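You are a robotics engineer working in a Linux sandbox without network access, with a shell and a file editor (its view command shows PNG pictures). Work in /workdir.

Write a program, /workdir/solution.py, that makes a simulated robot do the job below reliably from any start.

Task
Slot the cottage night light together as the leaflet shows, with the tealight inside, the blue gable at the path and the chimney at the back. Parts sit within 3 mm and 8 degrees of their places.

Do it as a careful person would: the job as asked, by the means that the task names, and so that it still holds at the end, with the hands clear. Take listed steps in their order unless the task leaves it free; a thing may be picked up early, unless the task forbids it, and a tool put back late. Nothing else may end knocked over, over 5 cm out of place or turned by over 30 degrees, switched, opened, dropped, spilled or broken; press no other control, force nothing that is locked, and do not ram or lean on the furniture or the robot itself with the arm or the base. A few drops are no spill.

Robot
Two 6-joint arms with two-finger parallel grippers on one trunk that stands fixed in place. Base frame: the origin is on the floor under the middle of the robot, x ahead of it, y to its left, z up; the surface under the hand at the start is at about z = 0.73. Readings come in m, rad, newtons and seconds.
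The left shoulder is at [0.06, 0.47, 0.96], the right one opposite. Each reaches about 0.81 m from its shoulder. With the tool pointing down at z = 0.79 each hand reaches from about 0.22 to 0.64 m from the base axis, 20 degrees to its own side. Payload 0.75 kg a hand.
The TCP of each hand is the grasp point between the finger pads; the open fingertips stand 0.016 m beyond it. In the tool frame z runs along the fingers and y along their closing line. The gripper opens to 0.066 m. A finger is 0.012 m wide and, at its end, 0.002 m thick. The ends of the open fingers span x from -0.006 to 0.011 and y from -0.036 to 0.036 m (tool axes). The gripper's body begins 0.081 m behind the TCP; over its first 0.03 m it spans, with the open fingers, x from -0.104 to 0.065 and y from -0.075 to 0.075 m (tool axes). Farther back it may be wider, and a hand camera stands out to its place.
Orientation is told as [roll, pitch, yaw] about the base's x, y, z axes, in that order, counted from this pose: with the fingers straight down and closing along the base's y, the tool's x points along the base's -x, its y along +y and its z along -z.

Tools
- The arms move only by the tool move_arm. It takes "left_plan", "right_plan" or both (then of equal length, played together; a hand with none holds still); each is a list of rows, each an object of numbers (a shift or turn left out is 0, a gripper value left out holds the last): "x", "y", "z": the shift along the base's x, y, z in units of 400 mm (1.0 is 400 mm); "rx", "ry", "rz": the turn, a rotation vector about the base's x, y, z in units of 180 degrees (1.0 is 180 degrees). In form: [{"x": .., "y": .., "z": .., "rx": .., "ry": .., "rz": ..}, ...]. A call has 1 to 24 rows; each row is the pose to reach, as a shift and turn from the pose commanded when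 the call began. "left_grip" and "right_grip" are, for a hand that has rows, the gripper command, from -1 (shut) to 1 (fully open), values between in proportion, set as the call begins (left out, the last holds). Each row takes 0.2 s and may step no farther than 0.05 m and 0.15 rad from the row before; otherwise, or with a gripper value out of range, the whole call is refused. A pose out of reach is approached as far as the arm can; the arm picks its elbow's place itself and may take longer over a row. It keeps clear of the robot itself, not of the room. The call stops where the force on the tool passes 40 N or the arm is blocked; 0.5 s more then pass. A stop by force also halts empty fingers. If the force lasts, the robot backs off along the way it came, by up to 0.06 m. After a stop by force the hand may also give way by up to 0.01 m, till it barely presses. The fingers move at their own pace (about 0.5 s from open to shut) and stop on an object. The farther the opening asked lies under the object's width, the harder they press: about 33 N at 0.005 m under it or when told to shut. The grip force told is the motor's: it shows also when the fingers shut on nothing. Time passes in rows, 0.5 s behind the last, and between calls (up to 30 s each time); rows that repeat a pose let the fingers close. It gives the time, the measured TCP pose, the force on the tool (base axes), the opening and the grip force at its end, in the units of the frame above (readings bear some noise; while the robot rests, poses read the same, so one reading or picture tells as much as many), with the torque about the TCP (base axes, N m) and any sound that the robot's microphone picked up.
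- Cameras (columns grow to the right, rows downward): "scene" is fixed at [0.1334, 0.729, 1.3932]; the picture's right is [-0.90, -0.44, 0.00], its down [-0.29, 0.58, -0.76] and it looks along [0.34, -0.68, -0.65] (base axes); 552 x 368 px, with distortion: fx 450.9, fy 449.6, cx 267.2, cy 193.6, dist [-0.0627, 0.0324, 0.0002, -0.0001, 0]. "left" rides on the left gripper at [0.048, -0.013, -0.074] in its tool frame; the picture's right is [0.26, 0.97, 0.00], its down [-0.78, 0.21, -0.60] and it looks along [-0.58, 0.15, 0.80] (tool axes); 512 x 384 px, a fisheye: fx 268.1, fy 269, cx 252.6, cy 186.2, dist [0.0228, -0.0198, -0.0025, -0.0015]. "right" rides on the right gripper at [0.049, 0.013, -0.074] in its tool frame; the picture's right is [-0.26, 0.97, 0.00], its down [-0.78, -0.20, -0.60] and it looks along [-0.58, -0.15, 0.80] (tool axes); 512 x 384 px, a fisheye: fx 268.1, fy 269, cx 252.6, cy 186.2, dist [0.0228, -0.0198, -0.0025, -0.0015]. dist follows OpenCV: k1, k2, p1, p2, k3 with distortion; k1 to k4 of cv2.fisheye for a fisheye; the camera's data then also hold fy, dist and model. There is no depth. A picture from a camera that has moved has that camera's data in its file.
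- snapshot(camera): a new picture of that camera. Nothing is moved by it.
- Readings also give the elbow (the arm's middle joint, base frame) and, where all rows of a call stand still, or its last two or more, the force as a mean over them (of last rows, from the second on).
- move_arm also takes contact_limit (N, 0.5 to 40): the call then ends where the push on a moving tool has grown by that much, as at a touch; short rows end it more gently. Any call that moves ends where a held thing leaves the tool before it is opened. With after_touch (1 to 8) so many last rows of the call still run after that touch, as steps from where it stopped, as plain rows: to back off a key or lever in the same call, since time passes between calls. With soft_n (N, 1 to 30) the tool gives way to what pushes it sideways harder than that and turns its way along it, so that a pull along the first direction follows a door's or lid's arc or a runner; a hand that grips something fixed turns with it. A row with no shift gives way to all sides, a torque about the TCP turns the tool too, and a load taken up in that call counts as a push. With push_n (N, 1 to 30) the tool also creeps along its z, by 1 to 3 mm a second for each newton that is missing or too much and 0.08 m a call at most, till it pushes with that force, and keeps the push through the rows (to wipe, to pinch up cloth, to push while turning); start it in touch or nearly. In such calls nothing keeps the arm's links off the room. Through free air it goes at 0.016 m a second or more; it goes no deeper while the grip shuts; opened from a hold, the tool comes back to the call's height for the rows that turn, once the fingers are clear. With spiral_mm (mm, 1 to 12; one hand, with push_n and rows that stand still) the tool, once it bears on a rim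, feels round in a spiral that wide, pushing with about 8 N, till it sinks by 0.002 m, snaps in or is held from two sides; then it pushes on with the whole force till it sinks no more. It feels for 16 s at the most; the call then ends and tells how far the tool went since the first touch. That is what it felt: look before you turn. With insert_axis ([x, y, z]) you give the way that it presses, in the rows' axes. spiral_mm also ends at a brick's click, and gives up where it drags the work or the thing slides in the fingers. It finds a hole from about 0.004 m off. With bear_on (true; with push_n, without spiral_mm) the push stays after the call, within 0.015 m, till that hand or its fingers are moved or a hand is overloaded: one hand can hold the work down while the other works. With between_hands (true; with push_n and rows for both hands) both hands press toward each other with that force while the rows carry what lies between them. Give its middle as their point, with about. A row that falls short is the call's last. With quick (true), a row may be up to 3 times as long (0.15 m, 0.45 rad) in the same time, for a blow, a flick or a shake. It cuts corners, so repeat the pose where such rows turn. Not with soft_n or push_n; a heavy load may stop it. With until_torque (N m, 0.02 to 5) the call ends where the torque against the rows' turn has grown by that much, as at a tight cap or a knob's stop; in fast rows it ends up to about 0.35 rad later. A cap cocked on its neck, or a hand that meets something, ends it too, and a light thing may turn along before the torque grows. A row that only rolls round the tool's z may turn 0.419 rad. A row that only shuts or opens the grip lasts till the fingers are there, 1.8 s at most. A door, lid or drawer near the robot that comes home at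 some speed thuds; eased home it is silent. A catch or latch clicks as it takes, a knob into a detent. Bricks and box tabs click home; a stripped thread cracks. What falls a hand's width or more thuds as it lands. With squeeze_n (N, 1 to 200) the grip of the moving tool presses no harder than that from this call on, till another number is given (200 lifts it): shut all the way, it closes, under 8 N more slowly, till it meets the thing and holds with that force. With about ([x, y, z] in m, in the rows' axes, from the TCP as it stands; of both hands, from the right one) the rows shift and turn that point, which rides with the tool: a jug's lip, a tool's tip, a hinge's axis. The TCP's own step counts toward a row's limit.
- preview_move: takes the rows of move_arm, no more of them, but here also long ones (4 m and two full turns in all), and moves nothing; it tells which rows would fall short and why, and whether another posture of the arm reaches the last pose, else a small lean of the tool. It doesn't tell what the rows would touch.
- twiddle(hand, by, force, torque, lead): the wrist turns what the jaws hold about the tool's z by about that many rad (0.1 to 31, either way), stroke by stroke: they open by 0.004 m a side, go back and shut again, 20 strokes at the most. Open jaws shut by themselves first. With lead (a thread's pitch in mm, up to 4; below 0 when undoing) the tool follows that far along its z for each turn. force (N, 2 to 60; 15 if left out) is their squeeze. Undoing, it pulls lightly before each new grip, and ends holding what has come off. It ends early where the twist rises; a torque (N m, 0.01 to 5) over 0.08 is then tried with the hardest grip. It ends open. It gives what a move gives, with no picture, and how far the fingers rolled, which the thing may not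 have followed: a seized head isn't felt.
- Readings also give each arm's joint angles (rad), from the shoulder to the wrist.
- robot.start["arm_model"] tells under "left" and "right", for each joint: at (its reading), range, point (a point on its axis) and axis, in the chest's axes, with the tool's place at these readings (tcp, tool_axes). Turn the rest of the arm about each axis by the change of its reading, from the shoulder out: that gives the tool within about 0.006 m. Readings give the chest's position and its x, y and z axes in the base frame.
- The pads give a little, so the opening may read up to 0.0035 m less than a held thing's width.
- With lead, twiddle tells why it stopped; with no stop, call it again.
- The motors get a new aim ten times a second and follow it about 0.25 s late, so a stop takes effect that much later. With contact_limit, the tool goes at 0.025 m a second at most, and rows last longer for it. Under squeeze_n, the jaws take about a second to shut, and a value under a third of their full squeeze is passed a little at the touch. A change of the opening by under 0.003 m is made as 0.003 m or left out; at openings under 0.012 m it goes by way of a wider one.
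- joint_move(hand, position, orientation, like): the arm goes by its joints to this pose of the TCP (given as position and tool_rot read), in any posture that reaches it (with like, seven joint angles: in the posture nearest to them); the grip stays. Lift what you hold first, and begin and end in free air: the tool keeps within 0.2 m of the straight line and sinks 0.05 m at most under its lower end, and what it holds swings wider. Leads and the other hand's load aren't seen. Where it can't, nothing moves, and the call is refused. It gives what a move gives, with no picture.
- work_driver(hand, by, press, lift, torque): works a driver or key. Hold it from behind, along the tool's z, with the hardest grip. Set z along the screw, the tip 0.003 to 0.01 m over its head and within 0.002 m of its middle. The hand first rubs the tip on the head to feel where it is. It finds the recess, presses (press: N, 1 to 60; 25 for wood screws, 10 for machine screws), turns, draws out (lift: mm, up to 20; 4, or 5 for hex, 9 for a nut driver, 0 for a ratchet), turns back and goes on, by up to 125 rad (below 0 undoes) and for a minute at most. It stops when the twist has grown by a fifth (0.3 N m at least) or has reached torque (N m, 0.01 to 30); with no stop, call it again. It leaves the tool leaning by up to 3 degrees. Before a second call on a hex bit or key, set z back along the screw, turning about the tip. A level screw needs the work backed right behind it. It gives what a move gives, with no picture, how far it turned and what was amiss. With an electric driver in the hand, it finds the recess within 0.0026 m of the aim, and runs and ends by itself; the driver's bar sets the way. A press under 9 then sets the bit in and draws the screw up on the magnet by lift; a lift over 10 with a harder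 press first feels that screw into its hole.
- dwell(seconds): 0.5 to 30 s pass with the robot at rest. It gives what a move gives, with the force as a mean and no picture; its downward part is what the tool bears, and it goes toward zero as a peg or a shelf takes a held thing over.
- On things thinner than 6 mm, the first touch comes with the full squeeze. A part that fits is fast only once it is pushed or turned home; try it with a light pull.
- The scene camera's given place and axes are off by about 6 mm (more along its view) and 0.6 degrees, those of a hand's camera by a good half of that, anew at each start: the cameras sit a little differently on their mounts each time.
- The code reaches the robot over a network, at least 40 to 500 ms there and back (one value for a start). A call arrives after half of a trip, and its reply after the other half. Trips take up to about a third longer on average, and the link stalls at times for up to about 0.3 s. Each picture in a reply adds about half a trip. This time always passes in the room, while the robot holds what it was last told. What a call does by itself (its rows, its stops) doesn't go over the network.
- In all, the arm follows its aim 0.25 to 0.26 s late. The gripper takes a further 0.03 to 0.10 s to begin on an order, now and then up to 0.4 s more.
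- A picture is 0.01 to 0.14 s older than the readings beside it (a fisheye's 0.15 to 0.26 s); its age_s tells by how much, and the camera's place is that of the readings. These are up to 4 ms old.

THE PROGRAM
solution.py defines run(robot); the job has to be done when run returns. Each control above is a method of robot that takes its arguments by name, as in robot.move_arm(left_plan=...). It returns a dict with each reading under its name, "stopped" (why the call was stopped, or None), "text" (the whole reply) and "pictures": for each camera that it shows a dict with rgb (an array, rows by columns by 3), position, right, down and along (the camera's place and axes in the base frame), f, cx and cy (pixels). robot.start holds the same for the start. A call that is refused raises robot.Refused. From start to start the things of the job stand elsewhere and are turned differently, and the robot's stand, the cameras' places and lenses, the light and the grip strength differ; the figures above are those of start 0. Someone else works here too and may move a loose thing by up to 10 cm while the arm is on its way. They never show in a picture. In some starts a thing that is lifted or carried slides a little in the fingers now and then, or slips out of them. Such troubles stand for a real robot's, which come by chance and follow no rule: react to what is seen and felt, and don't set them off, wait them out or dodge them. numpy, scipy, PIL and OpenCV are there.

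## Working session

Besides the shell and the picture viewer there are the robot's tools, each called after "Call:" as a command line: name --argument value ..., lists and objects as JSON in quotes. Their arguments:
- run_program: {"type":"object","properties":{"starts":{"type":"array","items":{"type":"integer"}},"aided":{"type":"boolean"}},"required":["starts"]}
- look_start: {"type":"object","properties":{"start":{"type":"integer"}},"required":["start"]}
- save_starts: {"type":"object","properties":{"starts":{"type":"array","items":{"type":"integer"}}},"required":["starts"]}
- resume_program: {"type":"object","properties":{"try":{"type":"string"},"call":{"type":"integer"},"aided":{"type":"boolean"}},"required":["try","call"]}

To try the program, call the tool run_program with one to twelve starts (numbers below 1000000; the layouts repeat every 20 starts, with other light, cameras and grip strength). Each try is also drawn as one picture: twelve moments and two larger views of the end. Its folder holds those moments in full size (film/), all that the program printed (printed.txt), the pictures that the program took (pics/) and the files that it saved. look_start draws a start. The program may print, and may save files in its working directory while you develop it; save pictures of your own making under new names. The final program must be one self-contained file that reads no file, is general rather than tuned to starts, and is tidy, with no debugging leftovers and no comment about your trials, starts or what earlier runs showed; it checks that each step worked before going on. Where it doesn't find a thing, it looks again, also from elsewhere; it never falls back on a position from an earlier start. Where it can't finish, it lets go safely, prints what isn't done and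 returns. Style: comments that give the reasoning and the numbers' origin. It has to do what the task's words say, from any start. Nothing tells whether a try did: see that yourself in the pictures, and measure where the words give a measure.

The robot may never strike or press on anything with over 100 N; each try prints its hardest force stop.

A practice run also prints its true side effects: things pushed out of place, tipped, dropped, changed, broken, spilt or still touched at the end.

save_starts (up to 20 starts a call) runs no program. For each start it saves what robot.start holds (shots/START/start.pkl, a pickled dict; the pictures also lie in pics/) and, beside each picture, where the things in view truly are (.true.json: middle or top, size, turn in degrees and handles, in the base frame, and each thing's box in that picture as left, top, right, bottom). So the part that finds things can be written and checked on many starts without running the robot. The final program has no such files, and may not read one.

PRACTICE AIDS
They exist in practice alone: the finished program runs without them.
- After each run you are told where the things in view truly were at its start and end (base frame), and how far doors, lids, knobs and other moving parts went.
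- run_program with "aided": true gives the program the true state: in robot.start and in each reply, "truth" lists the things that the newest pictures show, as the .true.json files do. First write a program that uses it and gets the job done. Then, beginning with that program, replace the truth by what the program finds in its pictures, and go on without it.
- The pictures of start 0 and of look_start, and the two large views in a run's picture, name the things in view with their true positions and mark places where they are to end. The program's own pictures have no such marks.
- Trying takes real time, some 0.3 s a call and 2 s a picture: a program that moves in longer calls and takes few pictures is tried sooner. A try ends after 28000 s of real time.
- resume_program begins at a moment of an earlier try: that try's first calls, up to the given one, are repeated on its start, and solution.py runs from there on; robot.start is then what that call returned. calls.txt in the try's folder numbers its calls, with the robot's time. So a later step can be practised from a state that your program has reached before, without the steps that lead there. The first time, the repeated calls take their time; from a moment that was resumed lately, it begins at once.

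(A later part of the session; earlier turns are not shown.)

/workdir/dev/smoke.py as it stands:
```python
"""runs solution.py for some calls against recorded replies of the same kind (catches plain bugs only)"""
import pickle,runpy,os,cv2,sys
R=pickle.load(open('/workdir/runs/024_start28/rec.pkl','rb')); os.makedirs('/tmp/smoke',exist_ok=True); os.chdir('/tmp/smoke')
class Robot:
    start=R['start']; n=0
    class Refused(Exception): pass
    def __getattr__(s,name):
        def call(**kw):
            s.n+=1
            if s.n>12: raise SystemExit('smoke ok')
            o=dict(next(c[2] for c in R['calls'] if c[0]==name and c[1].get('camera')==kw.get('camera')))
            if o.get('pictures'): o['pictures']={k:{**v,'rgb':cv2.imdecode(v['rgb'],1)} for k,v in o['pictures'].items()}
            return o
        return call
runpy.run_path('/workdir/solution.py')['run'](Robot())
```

```bash
cd /workdir; wc -l src/*; ls; ls dev; ls -d */ | head -30
```

```text
   110 src/00_head.py
   206 src/10_shapes.py
   126 src/12_parts.py
    90 src/15_belief.py
   237 src/20_vision.py
   330 src/30_arm.py
   125 src/35_kit.py
   225 src/40_room.py
   268 src/50_find.py
   257 src/60_plan.py
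   253 src/65_work.py
   237 src/70_job.py
  2464 total
build.py
dev
old
pics
runs
shots
solution.py
src
start0
v
b1.py
c1.py
c2.py
c3.py
c4.py
c5.py
c6.py
cfg.py
d1.py
d2.py
d3.py
d4.py
dv.py
f1.py
f2.py
f3.py
f4.py
f5.py
geo.py
hooks.py
j1.py
jsim.py
kin.py
l1.py
lg.sh
m1.py
m2.py
m3.py
m4.py
m5.py
m6.py
mont.py
mv.py
p1.py
p2.py
p3.py
p4.py
p5.py
rc.py
replay.py
s1.py
s2.py
s3.py
s4.py
s5.py
s6.py
smoke.py
t1.py
t2.py
x1.py
x2.py
x3.py
x4.py
x5.py
x6.py
x7.py
x8.py
x_base.py
dev/
old/
pics/
runs/
shots/
src/
start0/
v/
```

```bash
cd /workdir; export OMP_NUM_THREADS=1 OPENBLAS_NUM_THREADS=1; python build.py; python dev/smoke.py 2>&1 | tail -3; wc solution.py; cat build.py; cat dev/lg.sh
```

```text
the right arm fell short of its goal
the right arm fell short of its goal
smoke ok
  2464  15828 123110 solution.py
"""build.py            -> final solution.py
build.py dev [x.py]  -> with hooks (and an experiment that defines run)"""
import sys,glob
s=''.join(open(f).read() for f in sorted(glob.glob('/workdir/src/*.py')))
if len(sys.argv)>1:
    s+=open('/workdir/dev/hooks.py').read()
    for f in sys.argv[2:]: s+='\n'+open(f).read()
    s+='\n_run=run\ndef run(robot): dev_run(_run,robot)\n'
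open('/workdir/solution.py','w').write(s); compile(s,'solution.py','exec')
#!/bin/bash
# lg.sh run [pattern] : compact log
grep -vE 'hints|grip [1-9]|come_down  |settle|MARK|^ |Traceback' /workdir/runs/$1/log.txt | grep -E "${2:-.}" | sed 's/  */ /g; s/ sd \[.*//; s/\[ /[/g; s/ \]/]/g' | cut -c1-${W:-150}
```

```bash
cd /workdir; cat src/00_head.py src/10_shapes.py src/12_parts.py
```

```text
"""Slots the cottage night light together."""

from itertools import chain, islice, product

import cv2
import numpy as np
from scipy.spatial import ConvexHull
from scipy.spatial.transform import Rotation

MM = 0.001
DEG = np.pi / 180
UP = np.array([0.0, 0.0, 1.0])


# ---------------------------------------------------------------------------------------------
# Poses: 4 x 4 matrices
# ---------------------------------------------------------------------------------------------

def pose(place=(0, 0, 0), turn=None):
    T = np.eye(4)
    T[:3, 3] = place
    if turn is not None:
        T[:3, :3] = turn
    return T


def rot(vector):
    return cv2.Rodrigues(np.asarray(vector, float))[0]


def rot_vector(R):
    return Rotation.from_matrix(R).as_rotvec()


def nudge(six):
    """The pose of a shift (first three numbers) and a rotation vector (last three)."""
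    return pose(six[:3], rot(six[3:6]))


def as_six(T):
    return np.r_[T[:3, 3], rot_vector(T[:3, :3])]


def flat(x=0.0, y=0.0, z=0.0, yaw=0.0):
    return pose((x, y, z), rot((0, 0, yaw)))


def inv(T):
    return pose(-T[:3, :3].T @ T[:3, 3], T[:3, :3].T)


def adjoint(T):
    """Turns a small shift and turn in T's own axes into a twist (shift at the origin, turn) outside."""
    R = T[:3, :3]
    return np.block([[R, np.cross(T[:3, 3], R.T).T], [np.zeros((3, 3)), R]])


def between(A, B, share):
    """The pose that lies this share of the way from A to B."""
    turn = rot(rot_vector(B[:3, :3] @ A[:3, :3].T) * share)
    return pose(A[:3, 3] + share * (B[:3, 3] - A[:3, 3]), turn @ A[:3, :3])


def apart(A, B):
    """Distance and angle between two poses."""
    return norm(A[:3, 3] - B[:3, 3]), norm(rot_vector(A[:3, :3].T @ B[:3, :3]))


def carry(T, points):
    """The points under the pose T, or under each of several poses."""
    shift = T[:3, 3] if T.ndim == 2 else T[..., None, :3, 3]
    return np.asarray(points, float) @ np.swapaxes(T[..., :3, :3], -1, -2) + shift


def shifted(T, by):
    """T moved along the axes of the frame that it is given in."""
    return pose(by) @ T


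def yaw_of(T):
    return np.arctan2(T[1, 0], T[0, 0])


def tilt_of(T):
    return np.arccos(np.clip(T[2, 2], -1, 1))


def wrap(angle):
    return (angle + np.pi) % (2 * np.pi) - np.pi


def unit(v):
    v = np.asarray(v, float)
    return v / (np.linalg.norm(v, axis=-1, keepdims=True) + 1e-12)


def norm(v):
    return np.linalg.norm(v, axis=-1)


def swing(a, b):
    """The least rotation that turns the direction a into b."""
    axis = np.cross(unit(a), unit(b))
    return rot(unit(axis) * np.arctan2(norm(axis), unit(a) @ unit(b)))


def spread(x, y, z, about_x, about_y, about_z):
    """Six standard deviations, given in millimetres and degrees."""
    return np.array([x * MM, y * MM, z * MM, about_x * DEG, about_y * DEG, about_z * DEG])


# ---------------------------------------------------------------------------------------------
# Shapes: solids that know their edges and what they hide
# ---------------------------------------------------------------------------------------------

# Surfaces, as the mean and the spread of ln(red/green) and ln(blue/green) once the table is made
# neutral. HOLE and GRIP are only known to be dark, ANY stands for what lies behind an outline.
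WOOD, PLY, BURNT, BLUE, GREEN, RED, CLAY, WHITE, BLACK, SLATE, STONE, AMBER, FLAME, HOLE, GRIP, ANY = range(16)
TINTS = np.array([
    (0.12, -0.36, 0.07, 0.13), (0.08, -0.30, 0.08, 0.13), (0.22, -0.12, 0.14, 0.14),
    (-0.38, 0.36, 0.16, 0.14), (-0.50, -0.36, 0.22, 0.20), (1.00, 0.02, 0.30, 0.14),
    (0.42, -0.36, 0.14, 0.18), (0.00, 0.03, 0.06, 0.08), (0.00, 0.05, 0.15, 0.15),
    (-0.09, 0.15, 0.06, 0.08), (0.27, -0.25, 0.10, 0.12), (0.25, -0.85, 0.14, 0.35),
    (0.14, -0.58, 0.10, 0.20), (0.0, 0.0, 9.0, 9.0), (0.00, 0.04, 0.10, 0.12), (0.0, 0.0, 9.0, 9.0)])
# Rank of brightness; surfaces two ranks apart always show which of them is the darker.
SHADES = np.array([4, 3, 1, 2, 2, 2, 2, 5, 0, 2, 2, 3, 4, 0, 0, np.nan])
BEARINGS = unit([way for way in product((-1, 0, 1), repeat=3) if any(way)])


class Shape:
    """Edges, cut into short pieces, and the volumes that can hide them. Built in millimetres."""

    PIECE = 2.0  # about three pixels at the working distance of 0.18 m

    def __init__(self):
        self.edges = []
        self.volumes = []
        self.corners = np.zeros((0, 3))
        self.bounds = []  # for each volume some directions, and how far it reaches along each
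        self.probes = np.zeros((0, 3))  # points on the volumes' hulls, at most 7 mm apart along any edge

    def edge(self, a, b, faces, smooth=False):
        """faces: twice (outward normal, way into the face, its width, its surface)."""
        self.edges.append(np.r_[a, b, smooth, np.hstack(faces[0]), np.hstack(faces[1])])

    def volume(self, points, inside):
        points = np.array(points, float)
        self.volumes.append((points.min(0), points.max(0), inside))
        self.corners = np.vstack([self.corners, points * MM])
        hull = ConvexHull(points)
        ways = np.vstack([BEARINGS, unit(np.unique(hull.equations[:, :3].round(3), axis=0))])
        self.bounds.append((ways, (points * MM @ ways.T).max(0)))
        probes = np.vstack([points[hull.vertices]] + [np.linspace(a, b, int(norm(a - b) / 3) + 2) for face in points[hull.simplices]
                                                      for a, b in zip(face, np.roll(face, 1, 0))])
        self.probes = np.vstack([self.probes, probes[np.unique(np.floor(probes / 4), axis=0, return_index=True)[1]] * MM])

    def prism(self, outline, y0, y1, cap, rim, breadth=15.0, pieces=()):
        """A counter-clockwise outline in x and z, drawn out from y0 to y1. A hollow one may give its convex pieces."""
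        p = np.array([(x, 0, z) for x, z in outline], float)
        way = unit(np.roll(p, -1, 0) - p)
        length = norm(np.roll(p, -1, 0) - p)
        out = np.c_[way[:, 2], 0 * length, -way[:, 0]]
        for i in range(len(p)):
            for y, side in ((y0, -1), (y1, 1)):
                self.edge(p[i] + (0, y, 0), p[(i + 1) % len(p)] + (0, y, 0),
                          [((0, side, 0), -out[i], breadth, cap), (out[i], (0, -side, 0), y1 - y0, rim)])
            self.edge(p[i] + (0, y0, 0), p[i] + (0, y1, 0),
                      [(out[i], way[i], length[i], rim), (out[i - 1], -way[i - 1], length[i - 1], rim)])
        for piece in pieces:
            self.block([(x, y, z) for x, z in piece for y in (y0, y1)])
        if pieces:
            return self
        low = p.min(0)[::2] - 1
        mask = np.zeros(((p.max(0)[::2] - low + 2) * 5).astype(int)[::-1], np.uint8)
        cv2.fillPoly(mask, [np.round((p[:, ::2] - low) * 5).astype(np.int32)], 1)
        mask = cv2.erode(mask, np.ones((5, 5), np.uint8)) > 0

        def inside(q):
            ij = np.clip(np.round((q[..., ::2] - low) * 5).astype(int), 0, np.array(mask.shape[::-1]) - 1)
            return mask[ij[..., 1], ij[..., 0]]
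        self.volume(np.vstack([p + (0, y0, 0), p + (0, y1, 0)]), inside)
        return self

    def lathe(self, profile, at=(0, 0, 0), sides=32):
        """(radius, z, surface of the next stretch), from the foot's axis outward and up."""
        angles = np.arange(sides + 1) * 2 * np.pi / sides
        spoke = np.c_[np.cos(angles), np.sin(angles), 0 * angles]
        middle, chord = unit(spoke[1:] + spoke[:-1]), unit(spoke[1:] - spoke[:-1])
        up = np.array([0.0, 0, 1])
        rz = np.array([q[:2] for q in profile], float)
        way, length = unit(np.diff(rz, axis=0)), norm(np.diff(rz, axis=0))
        ring = rz[:, None, :1] * spoke + rz[:, None, 1:] * up + at
        for i in range(len(way)):
            out, along = way[i, 1] * middle - way[i, 0] * up, way[i, 0] * middle + way[i, 1] * up
            surface = profile[i][2]
            for k in range(sides):
                if abs(way[i, 1]) > 0.1:
                    self.edge(ring[i, k], ring[i + 1, k], [(out[k], chord[k], np.inf, surface),
                                                           (out[k - 1], -chord[k - 1], np.inf, surface)], True)
                if i:
                    before = profile[i - 1][2]
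                    smooth = way[i] @ way[i - 1] > 0.6 and surface == before
                    self.edge(ring[i, k], ring[i, k + 1], [
                        (out[k], along[k], np.inf if smooth else length[i], surface),
                        (way[i - 1, 1] * middle[k] - way[i - 1, 0] * up,
                         -way[i - 1, 0] * middle[k] - way[i - 1, 1] * up,
                         np.inf if smooth else length[i - 1], before)], smooth)
        rising = rz[:np.argmax(rz[:, 1]) + 1]

        def inside(q):
            q = q - at
            return np.hypot(q[..., 0], q[..., 1]) < np.interp(q[..., 2], rising[:, 1], rising[:, 0]) - 0.4
        self.volume(ring[:, :-1:2].reshape(-1, 3), inside)
        return self

    def block(self, points, surface=None):
        """The convex hull of some points; without a surface it only hides and obstructs."""
        points = np.array(points, float)
        hull = ConvexHull(points)
        planes = hull.equations
        for i, corners in enumerate(hull.simplices if surface is not None else ()):
            for j in hull.neighbors[i]:
                if i < j and planes[i, :3] @ planes[j, :3] < 0.995:
                    a, b = points[np.intersect1d(corners, hull.simplices[j])]
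                    faces = []
                    for k in (i, j):
                        way = unit(np.cross(planes[k, :3], b - a))
                        reach = (points[np.abs(points @ planes[k, :3] + planes[k, 3]) < 0.3] - a) @ way
                        reach = reach[np.argmax(np.abs(reach))]
                        faces.append((planes[k, :3], way * np.sign(reach), abs(reach), surface))
                    self.edge(a, b, faces)
        planes = np.unique(planes.round(4), axis=0)
        self.volume(points, lambda q: (q @ planes[:, :3].T + planes[:, 3]).max(-1) < -0.3)
        return self

    def mark(self, points, normal, surface, around):
        """A convex patch on a face: a slot's mouth, a window or a painted spot."""
        points = np.array(points, float)
        for a, b in zip(points, np.roll(points, -1, 0)):
            way = unit(np.cross(normal, b - a))
            way *= np.sign((points.mean(0) - a) @ way)
            self.edge(a, b, [(normal, -way, 15.0, around), (normal, way, ((points - a) @ way).max(), surface)])
        return self

    def done(self):
        edges = np.array(self.edges).reshape(-1, 23)
        counts = np.ceil(norm(edges[:, 3:6] - edges[:, :3]) / self.PIECE).astype(int)
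        edges = np.repeat(edges, counts, 0)
        part = np.concatenate([(np.arange(n) + 0.5) / n for n in counts] + [[]])[:, None]
        self.points = (edges[:, :3] + part * (edges[:, 3:6] - edges[:, :3])) * MM
        self.spans = (edges[:, 3:6] - edges[:, :3]) / np.repeat(counts, counts)[:, None] * MM
        self.smooth = edges[:, 6] > 0
        faces = edges[:, 7:].reshape(-1, 2, 8)
        self.normals, self.ways = faces[..., :3], faces[..., 3:6]
        self.widths, self.surfaces = faces[..., 6] * MM, faces[..., 7].astype(int)
        self.middle = (self.corners.min(0) + self.corners.max(0)) / 2
        self.radius = norm(self.corners - self.middle).max()
        return self

    def distance(self, points):
        """How far the points (own frame) are from the shape at least; negative inside."""
        return np.min([(points @ ways.T - reach).max(-1) for ways, reach in self.bounds], axis=0)

    def hides(self, points, eye):
        """Which of the points the shape hides from the eye, all in the shape's own frame."""
        points = points / MM
        way = eye / MM - points
        length = norm(way)
        way = way / length[:, None] + 1e-9
        hidden = np.zeros(len(points), bool)
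        for low, high, inside in self.volumes:
            if (eye / MM > low).all() and (eye / MM < high).all() and inside(eye / MM):
                continue  # the camera's own case
            a, b = (low + 0.25 - points) / way, (high - 0.25 - points) / way
            enter, leave = np.minimum(a, b).max(1).clip(0), np.minimum(np.maximum(a, b).min(1), length)
            k = np.nonzero((leave > enter) & ~hidden)[0]
            if len(k):
                t = enter[k, None] + (leave - enter)[k, None] * np.linspace(0.01, 0.99, 24)
                hidden[k] = inside(points[k, None] + t[..., None] * way[k, None]).any(1)
        return hidden


NEAR = 0.05  # wider gaps aren't told apart


def clearance(these, those):
    """The least gap between two groups of solids, each solid a shape and its pose."""
    least = NEAR
    for b, B in those:
        outside = inv(B)
        for a, A in these:
            T = outside @ A
            if b.distance(carry(T, a.middle)) - a.radius < least:
                for one, other, T in ((a, b, T), (b, a, inv(T))):
                    points = carry(T, one.probes)
                    points = points[norm(points - other.middle) < other.radius + least]
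                    least = other.distance(points).min(initial=least)
    return least


def oblong(x, y, half_x, half_y):
    return [(x + i * half_x, y + j * half_y) for i, j in ((-1, -1), (1, -1), (1, 1), (-1, 1))]


def oval(x, y, half_x, half_y, sides=24):
    return [(x + half_x * np.cos(a), y + half_y * np.sin(a)) for a in np.arange(sides) * 2 * np.pi / sides]


def box(xs, ys, zs):
    return [(x, y, z) for x in xs for y in ys for z in zs]


def mirrored(half):
    """A whole outline from its right half, which is given from the bottom up."""
    return list(half) + [(-x, z) for x, z in half[::-1] if x > 0]



# ---------------------------------------------------------------------------------------------
# The kit, in millimetres, as measured in close pictures. A panel's frame has x along it, y through
# it and z up from the edge that it stands on. The base's frame lies on its top, the path toward -y.
# ---------------------------------------------------------------------------------------------

PITCH = 0.82  # rise over run of gables and roof
TIERS = [(24, 0), (13, 20), (19, 20), (9, 40), (14.2, 40)]
GABLE_SLOTS, RECESS, SNOWMAN_HOLE = ((0, -10), (0, 54)), (0, 22), (-75, -30)
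TREE_SLOTS, FENCE_SLOTS = ((-88, 25), (88, 25)), ((-65, -65), (65, -65))
SLOT = 2.3  # half the width of every slot, for 4 mm plywood
BASE_HEIGHT, RACK_HEIGHT = 16 * MM, 12 * MM
RACK_HOLE = np.array([75, -70, 0]) * MM  # for the snowman, in the right rack


def level(points, z=0):
    return [(x, y, z) for x, y in points]


def base_shape():
    shape = Shape().block(box((-120, 120), (-80, 80), (-16, 0)), WOOD)
    holes = [oblong(*at, half, SLOT) for slots, half in ((GABLE_SLOTS, 20.3), (TREE_SLOTS, 12.3), (FENCE_SLOTS, 18.3))
             for at in slots]
    for hole in holes + [oval(*RECESS, 19.4, 19.4, 48), oval(*SNOWMAN_HOLE, 6.6, 6.6)]:
        shape.mark(level(hole), UP, HOLE, WOOD)
    for stone in ((-2.3, -24.4), (2.2, -39.2), (-2.4, -53.9), (2.2, -68.5)):
        shape.mark(level(oval(*stone, 8.3, 5.8)), UP, STONE, WOOD)
    return shape.done()


def rack_shape():
    return Shape().block(box((-120, 120), (-140, 140), (-12, 0)), SLATE).done()


def tab(half):
    return [(half - 1.4, -9.5), (half, -8), (half, 0)]


def panel(half_outline, paint, windows=(), patches=()):
    """windows: x, z and half the size of a window of four panes."""
    shape = Shape().prism(mirrored(half_outline), -2, 2, paint, BURNT)
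    panes = [oblong(x + i * (half + 0.9) / 2, z + j * (half + 0.9) / 2, (half - 0.9) / 2, (half - 0.9) / 2)
             for x, z, half in windows for i in (-1, 1) for j in (-1, 1)]
    for side in (-1, 1):
        for patch in panes + list(patches):
            shape.mark([(x, 2 * side, z) for x, z in patch], (0, side, 0), AMBER, paint)
    return shape.done()


def gable_shape(door):
    outline = tab(20) + [(46, 0), (46, 50.3), (39.5, 55.6), (38.35, 54), (38.35, 26), (33.65, 26), (33.65, 58),
                         (32.5, 61.3), (0, 88)]
    if door:
        return panel(outline, BLUE, [(0, 58.2, 5.2)])
    return panel(outline, PLY, [(-15, 28, 6.3), (15, 28, 6.3)])


def wall_shape():
    return panel([(28.45, 0), (29.65, 2.5), (29.65, 26.3), (34.35, 26.3), (34.35, 2.5), (35.55, 0), (44, 0), (44, 52)],
                 PLY, [(-13, 28, 6.25), (13, 28, 6.25)])


def tabbed_shape():
    return panel(tab(12) + TIERS + [(5, 59.5), (2.35, 56.5), (2.35, 30)], GREEN)


def pointed_shape():
    return panel([(2.35, 30), (2.35, 2.8), (3.6, 0)] + TIERS + [(0, 71)], GREEN)


def fence_shape():
    pickets = [(x + dx, z) for x in (25, 12.5)
               for dx, z in ((4.7, 23.2), (0, 28.4), (-4.7, 23.2), (-4.7, 16.2), (-7.8, 16.2))]
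    return panel(tab(18) + [(29.7, 0)] + pickets + [(4.7, 23.2), (0, 28.4)], WHITE)


PEG = (0, 32.5, 16.5)  # its foot, in the roof's frame: y along the ridge, from the peak of the underside


def roof_shape():
    slope, bar = [(0, 0), (54.1, -44.4), (56.1, -42), (5.4, -0.4)], oblong(0, 8.25, 5.4, 8.25)
    shape = Shape().prism(mirrored(slope + [(5.4, 16.5)]), -50, 50, RED, RED, 3, [slope, [(-x, z) for x, z in slope], bar])
    return shape.lathe([(3.6, 0, RED), (3.6, 9.6, RED), (3, 10.5, RED), (0, 10.5, RED)], PEG, 16).done()


def tealight_shape():
    shape = Shape().lathe([(0, 0, WHITE), (18.2, 0, WHITE), (19, 1.4, WHITE), (19, 23, WHITE), (0, 23, WHITE)])
    return shape.lathe([(2.6, 23, FLAME), (4.5, 29, FLAME), (3.5, 33.7, FLAME), (0, 41.4, FLAME)], sides=12).done()


def pot_shape():
    shape = Shape().lathe([(0, 0, CLAY), (8.8, 0, CLAY), (8.8, 23, CLAY), (10.6, 23, CLAY), (10.6, 27, CLAY), (0, 27, CLAY)])
    for z, side in ((0, -1), (27, 1)):
        shape.mark(level(oval(0, 0, 4.2, 4.2, 16), z), (0, 0, side), HOLE, CLAY)
    return shape.done()


def snowman_shape():
    """Its frame lies under its body; the peg hangs below."""
    return Shape().lathe([(0, -10, WHITE), (5.1, -10, WHITE), (6.3, -8.5, WHITE), (6.3, 0, WHITE), (9, 0, WHITE),
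                          (11.2, 3.4, WHITE), (11.2, 12.5, WHITE), (7, 18.2, RED), (7, 20.8, WHITE), (6.5, 21.5, WHITE),
                          (6.5, 32, BLACK), (8, 32, BLACK), (8, 33.4, BLACK), (5, 33.4, BLACK), (5, 41, BLACK),
                          (0, 41, BLACK)], sides=24).done()


def finger_shape(side):
    """In the tool's frame with the grip shut: a wedge that is thinnest at its tip, its cut-out and its knuckle."""
    wedge = box((-0.7, 9.3), (0.1, 1.6), (15,)) + box((-25.9, 23.85), (7, 31), (-56,))
    knuckle = [(x, y, z) for x, z in oval(16, -57, 13, 14, 8) + [(-26, -54), (-24, -85), (22, -85)] for y in (5.5, 30)]
    cut_out = [(3.05, 1.85, -3), (-15.4, 7, -56), (14.1, 7, -56)]
    wedge, knuckle, cut_out, inward = (np.multiply(points, (1, side, 1)) for points in (wedge, knuckle, cut_out, unit((0, -71, -6.9))))
    return Shape().block(wedge, GRIP).mark(cut_out, inward, HOLE, GRIP).block(knuckle).done()


def solid(*boxes):
    shape = Shape()
    for sides in boxes:
        shape.block(box(*sides))
    return shape.done()


def housing_shape():
    """The fingers' rail, the cameras on both sides of it, and the wrist, in the tool's frame."""
    return solid(((-22, 22), (-75, 75), (-112, -81)), ((-104, -45), (-32, 32), (-150, -100)),
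                 ((25, 65), (-28, 28), (-102, -66)), ((-45, 30), (-32, 32), (-225, -112)))
```

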